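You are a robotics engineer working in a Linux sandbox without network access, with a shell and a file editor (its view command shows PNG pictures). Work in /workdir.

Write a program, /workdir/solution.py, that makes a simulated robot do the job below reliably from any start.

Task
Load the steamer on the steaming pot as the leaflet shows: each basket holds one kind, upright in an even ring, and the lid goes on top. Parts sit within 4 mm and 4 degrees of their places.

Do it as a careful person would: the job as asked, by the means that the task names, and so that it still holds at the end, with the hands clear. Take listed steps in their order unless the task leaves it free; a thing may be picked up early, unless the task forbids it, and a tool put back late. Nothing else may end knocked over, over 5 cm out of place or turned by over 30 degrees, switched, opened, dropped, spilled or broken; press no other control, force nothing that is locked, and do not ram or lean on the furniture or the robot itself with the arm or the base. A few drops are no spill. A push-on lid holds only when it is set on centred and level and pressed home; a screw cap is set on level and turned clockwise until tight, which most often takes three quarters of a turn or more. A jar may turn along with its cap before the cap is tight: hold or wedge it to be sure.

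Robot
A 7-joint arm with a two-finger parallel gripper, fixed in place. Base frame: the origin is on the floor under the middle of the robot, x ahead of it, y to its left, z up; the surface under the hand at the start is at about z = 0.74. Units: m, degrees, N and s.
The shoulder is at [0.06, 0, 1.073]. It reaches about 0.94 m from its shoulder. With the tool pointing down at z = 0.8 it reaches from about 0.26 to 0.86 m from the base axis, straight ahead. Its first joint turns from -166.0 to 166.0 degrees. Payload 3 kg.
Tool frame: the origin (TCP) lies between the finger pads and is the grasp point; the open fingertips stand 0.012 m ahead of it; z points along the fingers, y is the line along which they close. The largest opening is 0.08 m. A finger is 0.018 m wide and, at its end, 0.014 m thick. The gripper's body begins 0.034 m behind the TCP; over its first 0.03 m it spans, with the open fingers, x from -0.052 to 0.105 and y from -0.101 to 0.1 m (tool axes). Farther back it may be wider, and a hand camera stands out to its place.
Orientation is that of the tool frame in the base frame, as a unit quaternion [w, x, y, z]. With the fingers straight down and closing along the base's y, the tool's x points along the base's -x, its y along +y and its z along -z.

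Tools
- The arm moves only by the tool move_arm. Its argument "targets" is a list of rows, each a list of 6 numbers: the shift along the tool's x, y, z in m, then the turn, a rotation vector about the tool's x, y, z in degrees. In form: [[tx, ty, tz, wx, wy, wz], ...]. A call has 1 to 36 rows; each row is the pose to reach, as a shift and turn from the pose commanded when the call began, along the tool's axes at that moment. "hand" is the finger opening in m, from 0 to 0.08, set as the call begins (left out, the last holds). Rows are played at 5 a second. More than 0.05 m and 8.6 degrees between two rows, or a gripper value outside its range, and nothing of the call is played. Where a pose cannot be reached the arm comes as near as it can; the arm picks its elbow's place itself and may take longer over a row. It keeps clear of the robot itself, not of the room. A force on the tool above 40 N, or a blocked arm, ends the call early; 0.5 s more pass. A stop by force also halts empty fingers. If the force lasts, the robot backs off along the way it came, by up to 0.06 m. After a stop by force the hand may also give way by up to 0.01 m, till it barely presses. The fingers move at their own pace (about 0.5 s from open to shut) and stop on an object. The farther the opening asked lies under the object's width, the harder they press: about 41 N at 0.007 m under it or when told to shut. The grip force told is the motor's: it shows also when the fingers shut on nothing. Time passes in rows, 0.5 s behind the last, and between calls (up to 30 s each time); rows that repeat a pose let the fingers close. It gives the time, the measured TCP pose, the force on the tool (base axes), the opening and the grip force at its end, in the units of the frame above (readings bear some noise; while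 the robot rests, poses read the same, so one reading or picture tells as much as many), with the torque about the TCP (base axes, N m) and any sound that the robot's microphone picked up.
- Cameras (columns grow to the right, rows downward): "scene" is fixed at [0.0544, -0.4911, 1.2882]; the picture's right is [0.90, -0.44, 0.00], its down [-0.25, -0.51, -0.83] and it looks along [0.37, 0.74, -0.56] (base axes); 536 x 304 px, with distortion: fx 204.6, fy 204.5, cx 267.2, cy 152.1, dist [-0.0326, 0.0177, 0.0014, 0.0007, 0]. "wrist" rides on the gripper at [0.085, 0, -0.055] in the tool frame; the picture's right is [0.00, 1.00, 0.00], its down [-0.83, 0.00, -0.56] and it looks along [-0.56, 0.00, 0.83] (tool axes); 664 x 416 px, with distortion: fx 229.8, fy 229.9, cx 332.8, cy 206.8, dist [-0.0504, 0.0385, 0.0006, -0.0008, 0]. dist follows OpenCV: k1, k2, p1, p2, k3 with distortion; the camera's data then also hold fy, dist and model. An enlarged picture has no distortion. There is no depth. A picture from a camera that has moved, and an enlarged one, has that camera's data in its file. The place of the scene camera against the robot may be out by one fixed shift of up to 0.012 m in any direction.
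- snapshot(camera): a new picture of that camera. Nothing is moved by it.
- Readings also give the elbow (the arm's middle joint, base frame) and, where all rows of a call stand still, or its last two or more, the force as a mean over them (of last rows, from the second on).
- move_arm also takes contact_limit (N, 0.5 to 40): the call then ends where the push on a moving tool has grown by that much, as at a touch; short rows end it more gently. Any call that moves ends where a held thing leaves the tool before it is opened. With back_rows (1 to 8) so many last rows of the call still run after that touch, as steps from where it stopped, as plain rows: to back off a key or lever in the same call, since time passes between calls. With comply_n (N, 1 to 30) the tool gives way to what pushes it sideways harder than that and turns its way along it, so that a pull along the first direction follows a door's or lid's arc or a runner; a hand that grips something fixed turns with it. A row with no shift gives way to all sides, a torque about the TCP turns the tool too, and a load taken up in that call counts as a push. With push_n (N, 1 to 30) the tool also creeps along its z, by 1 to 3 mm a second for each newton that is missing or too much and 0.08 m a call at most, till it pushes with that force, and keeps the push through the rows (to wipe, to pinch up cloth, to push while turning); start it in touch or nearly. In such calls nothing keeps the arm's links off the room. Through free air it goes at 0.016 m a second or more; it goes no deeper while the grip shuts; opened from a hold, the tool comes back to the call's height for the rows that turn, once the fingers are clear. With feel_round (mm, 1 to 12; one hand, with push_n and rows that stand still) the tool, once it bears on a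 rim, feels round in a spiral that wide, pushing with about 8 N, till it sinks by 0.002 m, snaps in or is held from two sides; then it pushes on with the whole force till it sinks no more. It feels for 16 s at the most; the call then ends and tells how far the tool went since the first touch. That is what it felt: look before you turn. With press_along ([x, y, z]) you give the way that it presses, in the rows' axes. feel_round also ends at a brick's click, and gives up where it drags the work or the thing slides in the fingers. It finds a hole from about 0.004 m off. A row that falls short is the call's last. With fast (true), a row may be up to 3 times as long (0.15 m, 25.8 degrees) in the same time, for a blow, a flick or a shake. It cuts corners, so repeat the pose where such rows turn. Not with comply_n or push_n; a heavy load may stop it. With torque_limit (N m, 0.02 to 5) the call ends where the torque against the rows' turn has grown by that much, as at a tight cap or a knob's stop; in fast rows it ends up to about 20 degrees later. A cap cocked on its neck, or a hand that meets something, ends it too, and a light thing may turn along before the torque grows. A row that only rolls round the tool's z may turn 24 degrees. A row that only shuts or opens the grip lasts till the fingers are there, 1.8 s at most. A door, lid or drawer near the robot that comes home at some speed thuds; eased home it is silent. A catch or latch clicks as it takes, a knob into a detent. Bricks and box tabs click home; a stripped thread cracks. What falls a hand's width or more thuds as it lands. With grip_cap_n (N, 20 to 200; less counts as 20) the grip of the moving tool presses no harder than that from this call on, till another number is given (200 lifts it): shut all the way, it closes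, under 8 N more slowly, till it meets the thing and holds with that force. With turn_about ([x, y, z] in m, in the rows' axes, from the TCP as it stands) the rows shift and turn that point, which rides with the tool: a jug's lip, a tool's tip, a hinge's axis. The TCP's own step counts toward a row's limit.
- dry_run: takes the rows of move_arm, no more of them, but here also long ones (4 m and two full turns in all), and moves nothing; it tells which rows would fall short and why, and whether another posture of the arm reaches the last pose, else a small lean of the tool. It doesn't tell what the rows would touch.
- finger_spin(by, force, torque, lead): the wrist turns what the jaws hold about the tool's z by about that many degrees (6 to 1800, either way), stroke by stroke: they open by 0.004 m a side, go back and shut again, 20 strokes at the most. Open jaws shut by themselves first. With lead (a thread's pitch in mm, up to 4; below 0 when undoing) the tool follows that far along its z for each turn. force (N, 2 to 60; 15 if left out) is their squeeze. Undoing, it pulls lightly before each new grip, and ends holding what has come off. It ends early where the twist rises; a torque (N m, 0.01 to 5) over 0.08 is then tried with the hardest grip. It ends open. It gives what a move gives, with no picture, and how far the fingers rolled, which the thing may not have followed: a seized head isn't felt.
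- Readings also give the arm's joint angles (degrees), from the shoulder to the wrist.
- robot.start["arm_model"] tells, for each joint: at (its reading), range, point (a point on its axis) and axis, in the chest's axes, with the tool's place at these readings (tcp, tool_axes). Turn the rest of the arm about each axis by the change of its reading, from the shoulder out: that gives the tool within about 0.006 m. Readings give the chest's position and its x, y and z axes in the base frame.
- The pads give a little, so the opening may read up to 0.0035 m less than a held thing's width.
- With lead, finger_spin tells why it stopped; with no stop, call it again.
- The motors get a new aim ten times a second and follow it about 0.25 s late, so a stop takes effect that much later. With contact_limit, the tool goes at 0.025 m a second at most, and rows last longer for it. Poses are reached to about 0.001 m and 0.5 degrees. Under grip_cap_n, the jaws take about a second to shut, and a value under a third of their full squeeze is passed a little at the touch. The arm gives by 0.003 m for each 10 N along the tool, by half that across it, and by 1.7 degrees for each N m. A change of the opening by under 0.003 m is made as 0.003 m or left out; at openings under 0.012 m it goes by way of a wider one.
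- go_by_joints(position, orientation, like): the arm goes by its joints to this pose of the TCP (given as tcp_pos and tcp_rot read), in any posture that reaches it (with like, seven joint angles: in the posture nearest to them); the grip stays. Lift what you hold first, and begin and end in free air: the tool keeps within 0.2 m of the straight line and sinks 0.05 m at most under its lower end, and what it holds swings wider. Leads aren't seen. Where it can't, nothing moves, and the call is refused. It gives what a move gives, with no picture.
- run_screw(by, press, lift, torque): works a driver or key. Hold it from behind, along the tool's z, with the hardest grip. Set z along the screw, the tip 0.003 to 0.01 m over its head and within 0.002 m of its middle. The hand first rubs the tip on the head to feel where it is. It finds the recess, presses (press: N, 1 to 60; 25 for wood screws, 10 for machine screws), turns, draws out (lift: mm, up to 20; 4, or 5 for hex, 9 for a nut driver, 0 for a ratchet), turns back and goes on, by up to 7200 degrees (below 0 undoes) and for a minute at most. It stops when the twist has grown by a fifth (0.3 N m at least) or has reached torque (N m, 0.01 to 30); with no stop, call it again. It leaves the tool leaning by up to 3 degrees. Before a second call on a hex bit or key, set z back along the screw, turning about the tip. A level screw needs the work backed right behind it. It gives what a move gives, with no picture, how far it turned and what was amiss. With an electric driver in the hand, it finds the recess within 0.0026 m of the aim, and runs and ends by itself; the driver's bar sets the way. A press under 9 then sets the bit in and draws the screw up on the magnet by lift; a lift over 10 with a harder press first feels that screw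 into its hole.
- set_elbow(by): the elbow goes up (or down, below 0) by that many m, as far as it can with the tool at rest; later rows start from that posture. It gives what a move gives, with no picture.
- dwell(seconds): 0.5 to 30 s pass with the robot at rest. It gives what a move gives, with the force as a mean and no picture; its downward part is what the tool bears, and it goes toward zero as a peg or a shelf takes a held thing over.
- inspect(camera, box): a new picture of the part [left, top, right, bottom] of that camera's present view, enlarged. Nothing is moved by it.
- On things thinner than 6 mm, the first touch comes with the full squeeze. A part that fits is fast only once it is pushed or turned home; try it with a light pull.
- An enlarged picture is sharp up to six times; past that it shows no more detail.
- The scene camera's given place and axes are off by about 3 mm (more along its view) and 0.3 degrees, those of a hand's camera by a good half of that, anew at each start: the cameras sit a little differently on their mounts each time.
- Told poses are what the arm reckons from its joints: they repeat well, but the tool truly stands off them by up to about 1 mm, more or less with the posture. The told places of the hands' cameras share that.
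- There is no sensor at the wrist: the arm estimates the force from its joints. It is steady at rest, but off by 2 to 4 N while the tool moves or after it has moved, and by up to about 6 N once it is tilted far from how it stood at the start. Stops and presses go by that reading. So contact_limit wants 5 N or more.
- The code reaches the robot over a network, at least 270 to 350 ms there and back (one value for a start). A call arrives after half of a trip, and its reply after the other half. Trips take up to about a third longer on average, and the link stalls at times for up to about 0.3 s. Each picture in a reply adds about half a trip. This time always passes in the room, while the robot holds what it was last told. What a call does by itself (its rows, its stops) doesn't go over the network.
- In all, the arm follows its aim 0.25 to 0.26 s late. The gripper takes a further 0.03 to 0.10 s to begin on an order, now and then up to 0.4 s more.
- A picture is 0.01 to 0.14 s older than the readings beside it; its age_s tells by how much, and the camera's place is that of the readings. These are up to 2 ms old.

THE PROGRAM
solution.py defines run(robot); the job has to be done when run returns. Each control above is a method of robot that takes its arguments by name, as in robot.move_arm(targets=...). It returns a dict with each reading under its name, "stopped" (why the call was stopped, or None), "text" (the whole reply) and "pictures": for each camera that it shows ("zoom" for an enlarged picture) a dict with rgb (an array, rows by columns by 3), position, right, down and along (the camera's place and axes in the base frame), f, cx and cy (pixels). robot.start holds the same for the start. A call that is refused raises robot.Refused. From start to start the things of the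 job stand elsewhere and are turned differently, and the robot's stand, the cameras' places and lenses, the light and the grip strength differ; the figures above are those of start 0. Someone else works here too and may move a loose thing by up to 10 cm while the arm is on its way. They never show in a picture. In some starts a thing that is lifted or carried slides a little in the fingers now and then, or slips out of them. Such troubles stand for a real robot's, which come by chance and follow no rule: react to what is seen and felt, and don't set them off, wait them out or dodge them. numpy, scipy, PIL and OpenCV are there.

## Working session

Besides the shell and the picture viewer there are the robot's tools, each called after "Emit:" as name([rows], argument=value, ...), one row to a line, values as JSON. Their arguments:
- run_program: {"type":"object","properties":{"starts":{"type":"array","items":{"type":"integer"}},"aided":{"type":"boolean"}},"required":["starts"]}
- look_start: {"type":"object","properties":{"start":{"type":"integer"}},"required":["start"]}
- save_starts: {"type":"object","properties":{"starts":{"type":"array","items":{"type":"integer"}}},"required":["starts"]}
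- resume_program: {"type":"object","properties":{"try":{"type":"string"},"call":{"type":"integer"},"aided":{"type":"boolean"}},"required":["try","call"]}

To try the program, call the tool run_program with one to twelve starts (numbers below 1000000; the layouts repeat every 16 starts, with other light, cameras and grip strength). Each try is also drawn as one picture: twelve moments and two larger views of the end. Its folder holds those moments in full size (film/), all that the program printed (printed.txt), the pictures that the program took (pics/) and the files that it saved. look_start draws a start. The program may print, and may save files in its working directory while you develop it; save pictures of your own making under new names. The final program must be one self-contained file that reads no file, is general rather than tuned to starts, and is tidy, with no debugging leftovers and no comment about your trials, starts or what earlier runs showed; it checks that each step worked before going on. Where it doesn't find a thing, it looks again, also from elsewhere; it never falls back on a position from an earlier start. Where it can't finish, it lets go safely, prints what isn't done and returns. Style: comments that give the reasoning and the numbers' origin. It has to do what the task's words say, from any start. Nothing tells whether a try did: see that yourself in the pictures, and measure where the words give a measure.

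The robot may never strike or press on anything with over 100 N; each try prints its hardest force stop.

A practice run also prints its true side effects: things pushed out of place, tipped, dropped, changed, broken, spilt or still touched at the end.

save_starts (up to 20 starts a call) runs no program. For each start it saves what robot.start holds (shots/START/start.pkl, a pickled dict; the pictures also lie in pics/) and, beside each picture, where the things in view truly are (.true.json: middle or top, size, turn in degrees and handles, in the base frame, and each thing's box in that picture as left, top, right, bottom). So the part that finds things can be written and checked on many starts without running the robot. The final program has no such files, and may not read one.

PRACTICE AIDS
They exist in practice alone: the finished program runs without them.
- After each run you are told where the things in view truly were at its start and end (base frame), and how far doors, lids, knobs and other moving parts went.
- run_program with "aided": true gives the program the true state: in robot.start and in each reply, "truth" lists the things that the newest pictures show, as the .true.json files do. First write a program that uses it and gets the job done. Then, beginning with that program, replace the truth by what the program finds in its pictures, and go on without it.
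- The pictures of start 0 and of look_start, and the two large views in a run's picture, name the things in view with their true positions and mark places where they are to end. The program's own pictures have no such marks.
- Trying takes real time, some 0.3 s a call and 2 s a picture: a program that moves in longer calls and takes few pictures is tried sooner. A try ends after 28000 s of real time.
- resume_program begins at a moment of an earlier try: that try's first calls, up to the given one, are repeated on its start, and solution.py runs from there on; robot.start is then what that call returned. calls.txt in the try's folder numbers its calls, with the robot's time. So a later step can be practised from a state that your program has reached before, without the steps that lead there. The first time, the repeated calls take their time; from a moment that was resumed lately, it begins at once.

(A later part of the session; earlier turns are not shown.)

View /workdir/work/a.png

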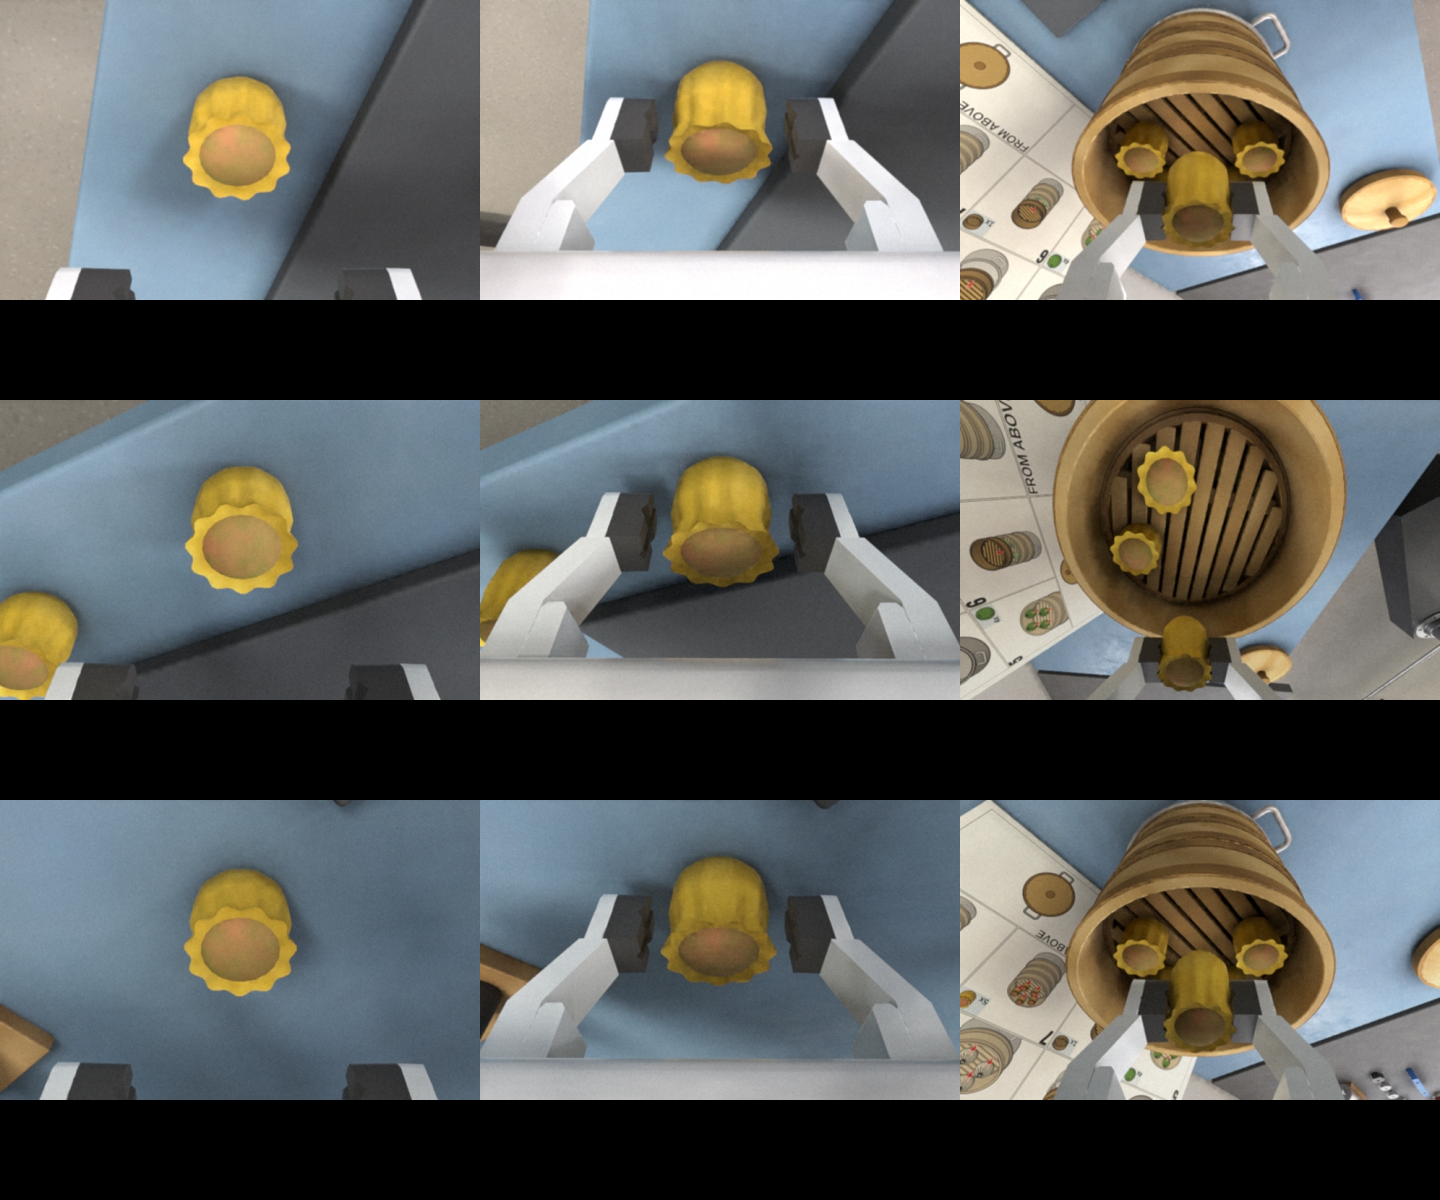

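Emit:
resume_program(try="048_start95", call=843)

```text
start 95: the program ran to its end; ended at 1497 s after 14 calls; force stops 0; side effects: st open2 is still touched; picture: runs/049_start95/film.png
truly, at the start (base frame, m): steaming pot middle [0.494, 0.461, 0.77], turned -42.0 degrees; bamboo basket middle [0.404, 0.644, 0.768], turned -41.0 degrees; white bun middle [0.6, 0.251, 0.766], turned -165.0 degrees; white bun middle [0.668, 0.287, 0.766], turned -166.0 degrees; white bun middle [0.687, 0.025, 0.756], turned 12.0 degrees; white bun middle [0.8, 0.132, 0.756], turned -177.0 degrees; bamboo basket middle [0.294, 0.834, 0.768], turned -132.0 degrees; round green dumpling middle [0.806, 0.345, 0.759], turned -111.0 degrees; round green dumpling middle [0.57, 0.314, 0.764], turned -125.0 degrees; round green dumpling middle [0.609, 0.069, 0.754], turned -47.0 degrees; round green dumpling middle [0.454, 0.238, 0.754], turned 123.0 degrees; bamboo basket middle [0.265, 0.513, 0.768], turned 35.0 degrees; open yellow dumpling middle [0.623, 0.458, 0.755], turned 45.0 degrees; open yellow dumpling middle [0.785, 0.263, 0.765], turned -27.0 degrees; open yellow dumpling middle [0.514, 0.166, 0.755], turned 95.0 degrees; open yellow dumpling middle [0.678, 0.161, 0.765], turned 63.0 degrees
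truly, at the end (base frame, m): steaming pot middle [0.494, 0.461, 0.77], turned -42.0 degrees; bamboo basket middle [0.495, 0.462, 0.82], turned -42.0 degrees; bamboo basket middle [0.495, 0.463, 0.916], turned 139.0 degrees; bamboo basket middle [0.494, 0.463, 0.868], turned -42.0 degrees; open yellow dumpling middle [0.536, 0.459, 0.915], turned -23.0 degrees; open yellow dumpling middle [0.512, 0.501, 0.915], turned 8.0 degrees; open yellow dumpling middle [0.514, 0.166, 0.755], turned 96.0 degrees; open yellow dumpling middle [0.459, 0.442, 0.915], turned 74.0 degrees; open yellow dumpling middle [0.465, 0.491, 0.915], turned -77.0 degrees; bamboo lid middle [0.105, 0.652, 0.769], turned -135.0 degrees; square board middle [0.668, 0.265, 0.745], turned -45.0 degrees; cross trivet middle [0.894, 0.011, 0.746], turned 0.0 degrees
[514.7 166.5 762.9 -28.4  -0.2  -0.2] 0.0452 0.0

 hand 34.3: 34.2/0.1 
 hand 30.3: 30.4/0.5 30.4/0.3 30.4/0.1 30.4/0.4 30.4/0.0 
 hand 33.4: 33.4/0.0 
 hand 29.4: 29.6/0.9 29.6/1.5 29.6/0.8 29.6/0.7 29.6/1.2
```

```bash
cd /workdir && cat > work/x15.py <<'E'

def run(robot):
    r=robot.start; out=['%.1f/%.1f'%(r['finger_gap']*1e3,r['grip_force'])]
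    for _ in range(6):
        r=robot.dwell(seconds=.5); out.append('%.1f/%.1f'%(r['finger_gap']*1e3,r['grip_force']))
    print(' '.join(out))
E
cat src/p*.py work/dev.py work/x15.py > solution.py; grep -h "took" runs/035*/dev.txt runs/025*/dev.txt | grep -o "Fs .* mid" | awk '{print NF-2}' | sort -n | uniq -c; grep -h "took" runs/035*/dev.txt | grep -o "gap.*mid" | awk 'NF>=10' | head -40; ls work/*.py | tr '\n' ' '
```

```text
     66 0
     28 1
    289 2
    104 3
     61 4
      7 5
      5 6
      3 9
gap 34.7 F 1.2 Fs 37.0/0.10 36.1/0.35 35.3/0.82 34.7/1.27  mid
gap 37.2 F 1.9 Fs 41.4/0.08 39.9/0.30 39.1/0.55 37.2/2.20  mid
gap 38.6 F 1.3 Fs 41.2/0.45 41.2/0.45 40.3/0.50 38.6/1.33  mid
gap 37.8 F 2.0 Fs 41.4/0.10 40.3/0.40 41.2/0.10 37.8/2.02  mid
gap 35.1 F 0.6 Fs 37.0/0.08 35.9/0.30 35.7/0.33 35.1/0.65  mid
gap 33.6 F 2.0 Fs 37.2/0.05 36.1/0.12 35.5/0.58 33.6/1.75  mid
gap 27.3 F 1.1 Fs 30.9/0.55 30.2/0.05 29.2/0.05 27.5/1.68  mid
gap 35.2 F 0.5 Fs 37.6/0.12 36.7/0.20 35.8/0.30 35.2/0.73  mid
gap 38.5 F 1.8 Fs 40.9/0.32 40.9/0.35 40.2/0.47 38.5/1.32  mid
gap 35.5 F 0.5 Fs 37.4/0.03 36.6/0.33 35.8/0.53 35.5/0.78  mid
gap 38.4 F 0.1 Fs 41.0/0.20 40.3/0.33 39.4/0.55 38.9/1.10  mid
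gap 39.4 F 1.2 Fs 41.3/0.10 40.3/0.38 41.3/0.05 39.4/0.62  mid
gap 35.5 F 1.7 Fs 37.2/0.15 36.2/0.47 36.2/0.35 35.5/1.18  mid
gap 39.8 F 1.4 Fs 41.2/0.30 42.0/0.45 40.3/0.45 40.3/0.42 39.8/0.90  mid
gap 35.8 F 0.4 Fs 37.2/0.05 36.4/0.38 35.8/0.60 35.8/0.75  mid
gap 35.6 F 1.9 Fs 37.8/0.10 36.1/0.80 36.1/0.78 35.6/1.35  mid
gap 29.1 F 2.2 Fs 30.5/0.08 29.7/0.52 29.1/0.53 28.6/1.00  mid
gap 37.6 F 1.9 Fs 41.0/0.03 39.9/0.55 39.3/0.82 37.6/1.80  mid
gap 37.7 F 1.9 Fs 41.0/0.08 40.1/0.38 41.1/0.08 37.7/1.55  mid
gap 29.1 F 0.7 Fs 30.1/0.57 29.8/0.53 29.8/0.45 29.1/0.70  mid
gap 27.5 F 2.1 Fs 29.9/0.50 29.9/0.47 30.8/0.05 27.5/2.05  mid
gap 34.0 F 1.7 Fs 37.8/0.08 36.8/0.38 36.0/0.45 34.0/1.40  mid
gap 27.6 F 2.0 Fs 30.6/0.40 29.8/0.57 29.6/0.43 27.6/1.88  mid
gap 38.1 F 1.6 Fs 41.0/0.30 40.5/0.55 40.6/0.15 38.1/1.80  mid
gap 37.6 F 1.8 Fs 41.0/0.08 40.1/0.35 39.9/0.30 39.1/0.57 37.6/2.07  mid
gap 25.8 F 1.8 Fs 30.4/0.00 29.8/0.08 28.7/0.03 25.8/2.58  mid
gap 35.0 F 1.0 Fs 37.6/0.03 36.6/0.28 35.9/0.32 35.0/1.00  mid
gap 25.8 F 2.6 Fs 30.1/0.47 30.1/0.18 28.6/0.08 28.6/0.05 25.8/2.92  mid
gap 26.5 F 2.2 Fs 30.1/0.05 29.2/0.28 29.2/0.35 26.5/2.23  mid
gap 35.0 F 1.9 Fs 38.5/0.08 36.3/0.57 36.5/0.38 35.0/1.68  mid
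gap 36.1 F 1.0 Fs 37.4/0.28 36.7/0.43 36.7/0.50 36.1/0.88  mid
gap 38.4 F 1.8 Fs 40.9/0.50 41.2/0.23 40.3/0.50 38.4/1.55  mid
gap 37.8 F 2.6 Fs 41.5/0.05 40.6/0.57 41.2/0.05 37.8/2.10  mid
gap 34.6 F 1.1 Fs 37.2/0.10 36.1/0.38 35.0/0.30 34.6/1.60  mid
gap 33.8 F 2.3 Fs 36.9/0.05 36.1/0.45 35.7/0.50 33.8/2.00  mid
gap 38.0 F 1.5 Fs 41.4/0.05 40.7/0.45 39.9/0.55 38.0/1.45  mid
gap 34.6 F 1.4 Fs 37.2/0.57 37.2/0.38 36.5/0.55 34.6/1.60  mid
work/collect.py work/dev.py work/e1.py work/e19.py work/e2.py work/e20.py work/e21.py work/e22.py work/e30.py work/e31.py work/e32.py work/e33.py work/e34.py work/e35.py work/e36.py work/ed.py work/h.py work/lib0.py work/mont.py work/odd.py work/pv.py work/r.py work/scn.py work/show.py work/sol_025.py work/sol_036.py work/sol_039.py work/sol_048.py work/t1.py work/t10.py work/t11.py work/t12.py work/t13.py work/t14.py work/t15.py work/t16.py work/t17.py work/t19.py work/t2.py work/t20.py work/t21.py work/t22.py work/t23.py work/t24.py work/t25.py work/t26.py work/t27.py work/t28.py work/t29.py work/t3.py work/t30.py work/t31.py work/t32.py work/t33.py work/t34.py work/t4.py work/t40.py work/t41.py work/t5.py work/t6.py work/t7.py work/t8.py work/t9.py work/ver.py work/vis0.py work/w.py work/x1.py work/x10.py work/x11.py work/x12.py work/x13.py work/x14.py work/x15.py work/x1r.py work/x2.py work/x3.py work/x4.py work/x5.py work/x6.py work/x6r.py work/x7.py work/x8.py work/x9.py 
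```

Emit:
resume_program(try="048_start95", call=858)

```text
start 95: the program ran to its end; ended at 1508 s after 6 calls; force stops 0; side effects: st open2 is still touched; picture: runs/050_start95/film.png
truly, at the start (base frame, m): steaming pot middle [0.494, 0.461, 0.77], turned -42.0 degrees; bamboo basket middle [0.404, 0.644, 0.768], turned -41.0 degrees; white bun middle [0.6, 0.251, 0.766], turned -165.0 degrees; white bun middle [0.668, 0.287, 0.766], turned -166.0 degrees; white bun middle [0.687, 0.025, 0.756], turned 12.0 degrees; white bun middle [0.8, 0.132, 0.756], turned -177.0 degrees; bamboo basket middle [0.294, 0.834, 0.768], turned -132.0 degrees; round green dumpling middle [0.806, 0.345, 0.759], turned -111.0 degrees; round green dumpling middle [0.57, 0.314, 0.764], turned -125.0 degrees; round green dumpling middle [0.609, 0.069, 0.754], turned -47.0 degrees; round green dumpling middle [0.454, 0.238, 0.754], turned 123.0 degrees; bamboo basket middle [0.265, 0.513, 0.768], turned 35.0 degrees; open yellow dumpling middle [0.623, 0.458, 0.755], turned 45.0 degrees; open yellow dumpling middle [0.785, 0.263, 0.765], turned -27.0 degrees; open yellow dumpling middle [0.514, 0.166, 0.755], turned 95.0 degrees; open yellow dumpling middle [0.678, 0.161, 0.765], turned 63.0 degrees
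truly, at the end (base frame, m): steaming pot middle [0.494, 0.461, 0.77], turned -42.0 degrees; bamboo basket middle [0.495, 0.462, 0.82], turned -42.0 degrees; bamboo basket middle [0.495, 0.463, 0.916], turned 139.0 degrees; bamboo basket middle [0.494, 0.463, 0.868], turned -42.0 degrees; open yellow dumpling middle [0.536, 0.459, 0.915], turned -23.0 degrees; open yellow dumpling middle [0.512, 0.501, 0.915], turned 8.0 degrees; open yellow dumpling middle [0.514, 0.166, 0.755], turned 99.0 degrees; open yellow dumpling middle [0.459, 0.442, 0.915], turned 74.0 degrees; open yellow dumpling middle [0.465, 0.491, 0.915], turned -77.0 degrees; bamboo lid middle [0.105, 0.652, 0.769], turned -135.0 degrees; square board middle [0.668, 0.265, 0.745], turned -45.0 degrees; cross trivet middle [0.894, 0.011, 0.746], turned 0.0 degrees
26.6/26.7 29.6/0.0 29.6/0.0 29.6/0.1 29.6/0.1 29.6/0.1 29.6/0.0
```

```bash
cd /workdir && for i in 1 2 3 4 5 6 7; do echo "== x$i"; cut -c1-220 work/x$i.py | head -32; done 2>/dev/null | head -170; ls runs | sed 's/_start.*//' | uniq -c | tr '\n' ' '
```

```text
== x1


STRAT={'A':(20,[17,0]),'B':(20,[6,0]),'C':(20,[6,3,0]),'D':(200,[6,0]),'E':(200,[6,3,0])}
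def run(robot):
    out=open('log.txt','w',buffering=1)
    job=Job(robot); job.survey(); arm=job.arm; n=0
    def rd(r): return '%.1f/%.1f%s'%(r['finger_gap']*1e3,r['grip_force'],'!' if r.get('stopped') else '')
    for kind in (YELLOW,WHITE,GREEN):
        for piece in job.candidates(kind,dict(LAYERS)[kind]):
            try:
                job.measure(piece)
                plan=piece.tilt<3 and job.plan_grip(piece,[0.0])
                if not plan: continue
                arm.hand(plan[1]); job.travel(backed(plan[0],APPROACH)); job.confirm(piece); job.move(plan[0],step=0.01,contact_limit=10)
                name='ABCDE'[n%5]; n+=1; cap,steps=STRAT[name]
                print('#',name,kind.name,(piece.foot*1e3).round(),file=out)
                for k in range(16):
                    L=[]
                    for d in steps:
                        r=robot.move_arm(targets=[[0.0]*6],hand=float(kind.grip+d*MM),grip_cap_n=cap); L.append(rd(r))
                    r=robot.dwell(seconds=0.5); L.append(rd(r))
                    print(name,kind.name[0],kind.grip*1e3,' '.join(L),file=out)
                arm.hand(plan[1]); job.move(backed(arm.pose,APPROACH),step=0.015)
            except Setback as why: print('skip',why,file=out)
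== x2


STRAT={'A':(20,3),'B':(200,3),'C':(200,9)}
def run(robot):
    out=open('log.txt','w',buffering=1)
    job=Job(robot); job.survey(); arm=job.arm; n=0
    def rd(r): return '%.1f/%.1f%s'%(r['finger_gap']*1e3,r['grip_force'],'!' if r.get('stopped') else '')
    for kind in (YELLOW,WHITE,GREEN):
        for piece in job.candidates(kind,dict(LAYERS)[kind]):
            try:
                job.measure(piece)
                plan=piece.tilt<3 and job.plan_grip(piece,[0.0])
                if not plan: continue
                arm.hand(plan[1]); job.travel(backed(plan[0],APPROACH)); job.confirm(piece); job.move(plan[0],step=0.01,contact_limit=10)
                name='ABC'[n%3]; n+=1; cap,stroke=STRAT[name]
                print('#',name,kind.name,(piece.foot*1e3).round(),file=out)
                for aim in np.arange(2*kind.radius+1*MM,2*kind.radius-6*MM,-0.6*MM):
                    L=[]; F=[]
                    for k in range(4):
                        robot.move_arm(targets=[[0.0]*6],hand=float(aim+stroke*MM+(0.6*MM if 0 else 0)),grip_cap_n=200)
                        r=robot.move_arm(targets=[[0.0]*6],hand=float(aim),grip_cap_n=cap); L.append(rd(r))
                        r=robot.dwell(seconds=0.5); L[-1]+='>'+rd(r); F.append(r['grip_force'])
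                    print(name,kind.name[0],'%.1f'%(aim*1e3),' '.join(L),file=out)
                    if np.median(F)>2.0: break
                arm.hand(plan[1]); job.move(backed(arm.pose,APPROACH),step=0.015)
            except Setback as why: print('skip',why,file=out)
== x3


def run(robot):
    out=open('log.txt','w',buffering=1)
    job=Job(robot); job.survey(); arm=job.arm; n=0
    def rd(): r=arm.reading; return '%.1f/%.1f%s'%(r['finger_gap']*1e3,r['grip_force'],'!' if r.get('stopped') else '')
    def hand(o): arm.note(robot.move_arm(targets=[[0.0]*6],hand=float(o),grip_cap_n=200))
    def truth(piece):
        T=robot.snapshot(camera='wrist').get('truth') or []
        T=[x for x in T if piece.kind.name.split()[0] in x['name']]
        if not T: return None
        x=min(T,key=lambda x:np.linalg.norm(arm.pose[:3]-x['centre']))
        return ((np.array(x['centre'])-arm.pose[:3])@axes_of(arm.pose)*1e3).round(1),x['tilt']
    for kind in (YELLOW,GREEN,WHITE):
        for piece in job.candidates(kind,dict(LAYERS)[kind])[:4 if kind is YELLOW else 3]:
            try:
                job.measure(piece)
                plan=piece.tilt<3 and job.plan_grip(piece,[0.0])
                if not plan: continue
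                delta=(2.0,3.0,4.0)[n%3]; n+=1
                print('#',kind.name,(piece.foot*1e3).round(),'delta',delta,file=out)
                yaw=plan[0][3]
                for off in (0,0,1,-2,0):
                    hand(0.06); hand(2*kind.radius-delta*MM); a=rd()
                    grip=backed(make_pose(piece.grip_point,yaw),5*MM); grip=shifted(grip,axes_of(grip)[:,1]*off*MM)
                    job.travel(backed(grip,APPROACH)); job.confirm(piece); t0=truth(piece)
                    arm.follow([backed(grip,0.03)],step=0.012); f0=np.array(arm.reading['force'])
                    why=arm.follow([grip],step=0.005,contact_limit=10); b=rd(); f1=np.array(arm.reading['force'])
                    arm.settle(); c=rd(); t1=truth(piece)
                    arm.follow([backed(grip,0.03)],step=0.012); d=rd(); arm.settle(); e=rd(); t2=truth(piece)
                    arm.follow([backed(grip,0.001)],step=0.006); hand(2*kind.radius+8*MM)
                    arm.follow([backed(grip,APPROACH)],step=0.015)
== x4


def run(robot):
    out=open('log.txt','w',buffering=1)
    job=Job(robot); job.survey(); arm=job.arm; n=0
    def rd(): r=arm.reading; return '%.1f/%.1f%s'%(r['finger_gap']*1e3,r['grip_force'],'!' if r.get('stopped') else '')
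    def hand(o): arm.note(robot.move_arm(targets=[[0.0]*6],hand=float(o),grip_cap_n=200))
    def truth(piece):
        T=robot.snapshot(camera='wrist').get('truth') or []
        T=[x for x in T if piece.kind.name.split()[0] in x['name']]
        if not T: return None
        x=min(T,key=lambda x:np.linalg.norm(arm.pose[:3]-x['centre']))
        return ((np.array(x['centre'])-arm.pose[:3])@axes_of(arm.pose)*1e3).round(1).tolist(),x['tilt']
    for kind in (YELLOW,GREEN):
        for piece in job.candidates(kind,dict(LAYERS)[kind])[:5 if kind is YELLOW else 2]:
            try:
                job.measure(piece)
                plan=piece.tilt<3 and job.plan_grip(piece,[0.0])
                if not plan: continue
                force,by=((2,-6),(3,-60),(2,-120))[n%3]; n+=1
                print('#',kind.name,(piece.foot*1e3).round(),'force',force,'by',by,file=out)
                for k in range(2):
                    plan=job.plan_grip(piece,[0.0])
                    hand(2*kind.radius+6*MM); grip=plan[0]
                    job.travel(backed(grip,APPROACH)); job.confirm(piece); arm.follow([grip],step=0.01,contact_limit=10)
                    t=arm.reading['time']
                    try: r=robot.finger_spin(by=by,force=force,lead=-0.2)
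                    except robot.Refused as e: print('refused',e,file=out); break
                    arm.note(r); print('  ',repr(r['text'][-330:]) if k==0 else '',file=out)
                    L=[rd(),'%.1fs'%(r['time']-t),(arm.pose-grip)[2:4].round(4)]
                    for i in range(4): arm.settle(); L.append(rd())
                    p=arm.pose; arm.follow([backed(p,0.03)],step=0.012); L+=['|',rd()]; arm.settle(); L+=[rd(),truth(piece)]
== x5


def run(robot):
    out=open('log.txt','w',buffering=1)
    job=Job(robot); job.survey(); arm=job.arm; n=0
    def rd(): r=arm.reading; return '%.1f/%.1f%s'%(r['finger_gap']*1e3,r['grip_force'],'!' if r.get('stopped') else '')
    def hand(o): arm.note(robot.move_arm(targets=[[0.0]*6],hand=float(o),grip_cap_n=200))
    def truth(piece):
        T=robot.snapshot(camera='wrist').get('truth') or []
        T=[x for x in T if piece.kind.name.split()[0] in x['name']]
        if not T: return None
        x=min(T,key=lambda x:np.linalg.norm(arm.pose[:3]-x['centre']))
        return ((np.array(x['centre'])-arm.pose[:3])@axes_of(arm.pose)*1e3).round(1).tolist(),x['tilt']
    for kind in (WHITE,YELLOW,GREEN):
        for piece in job.candidates(kind,dict(LAYERS)[kind])[:5 if kind is YELLOW else 3]:
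            try:
                job.measure(piece)
                plan=piece.tilt<3 and job.plan_grip(piece,[0.0])
                if not plan: continue
                W=2*kind.radius; n+=1
                print('#',kind.name,(piece.foot*1e3).round(),file=out)
                hand(W+14*MM); grip=backed(make_pose(piece.grip_point,plan[0][3]),5*MM)
                job.travel(backed(grip,APPROACH)); job.confirm(piece); arm.follow([grip],step=0.01,contact_limit=10)
                if n<=2:
                    L=[]
                    for k in range(16):
                        hand(W+14*MM); arm.follow([shifted(grip,axes_of(grip)[:,1]*(-1)**k*3*MM)])
                        hand(W+1.5*MM); L.append(rd())
                    print('one pad',*L,file=out); hand(W+14*MM); arm.follow([grip])
                for rep in range(3):
                    L=[]
                    for d in (3,2,1,0,-1,-2,-3,-4):
== x6


def run(robot):
    out=open('log.txt','w',buffering=1)
    job=Job(robot); job.survey(); arm=job.arm; n=0; rng=np.random.default_rng(int(arm.pose[0]*1e5))
    def rd(): r=arm.reading; return '%.1f/%.1f'%(r['finger_gap']*1e3,r['grip_force'])
    def hand(o): arm.note(robot.move_arm(targets=[[0.0]*6],hand=float(o),grip_cap_n=200))
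    def go(*p,**k):
        why=arm.follow(p,**k)
        if why: print('STOP',why[:80],arm.pose.round(3),arm.reading['joint angles'],file=out)
    def truth(near):
        T=robot.snapshot(camera='wrist').get('truth') or []
        T=[x for x in T if 'yellow' in x['name'] and apart(x['centre'],near)<.025]
        return T[0] if T else None
    kind=YELLOW
    for piece in job.candidates(kind,5):
        try:
            job.measure(piece)
      1 002       1 003       1 004       1 005       1 006       2 007       1 008       8 010       2 011       2 012       1 013       1 014       1 015       1 016       2 017       4 018       4 019       2 020       2 021       2 022       2 023       6 024      12 025       2 026       4 027       3 028       3 029       1 030       2 031       3 032       1 033       1 034      12 035      12 036       1 037       1 038      12 039       1 040       1 041       1 042       1 043       1 044       1 045       1 046       1 047      12 048       1 049       1 050 
```

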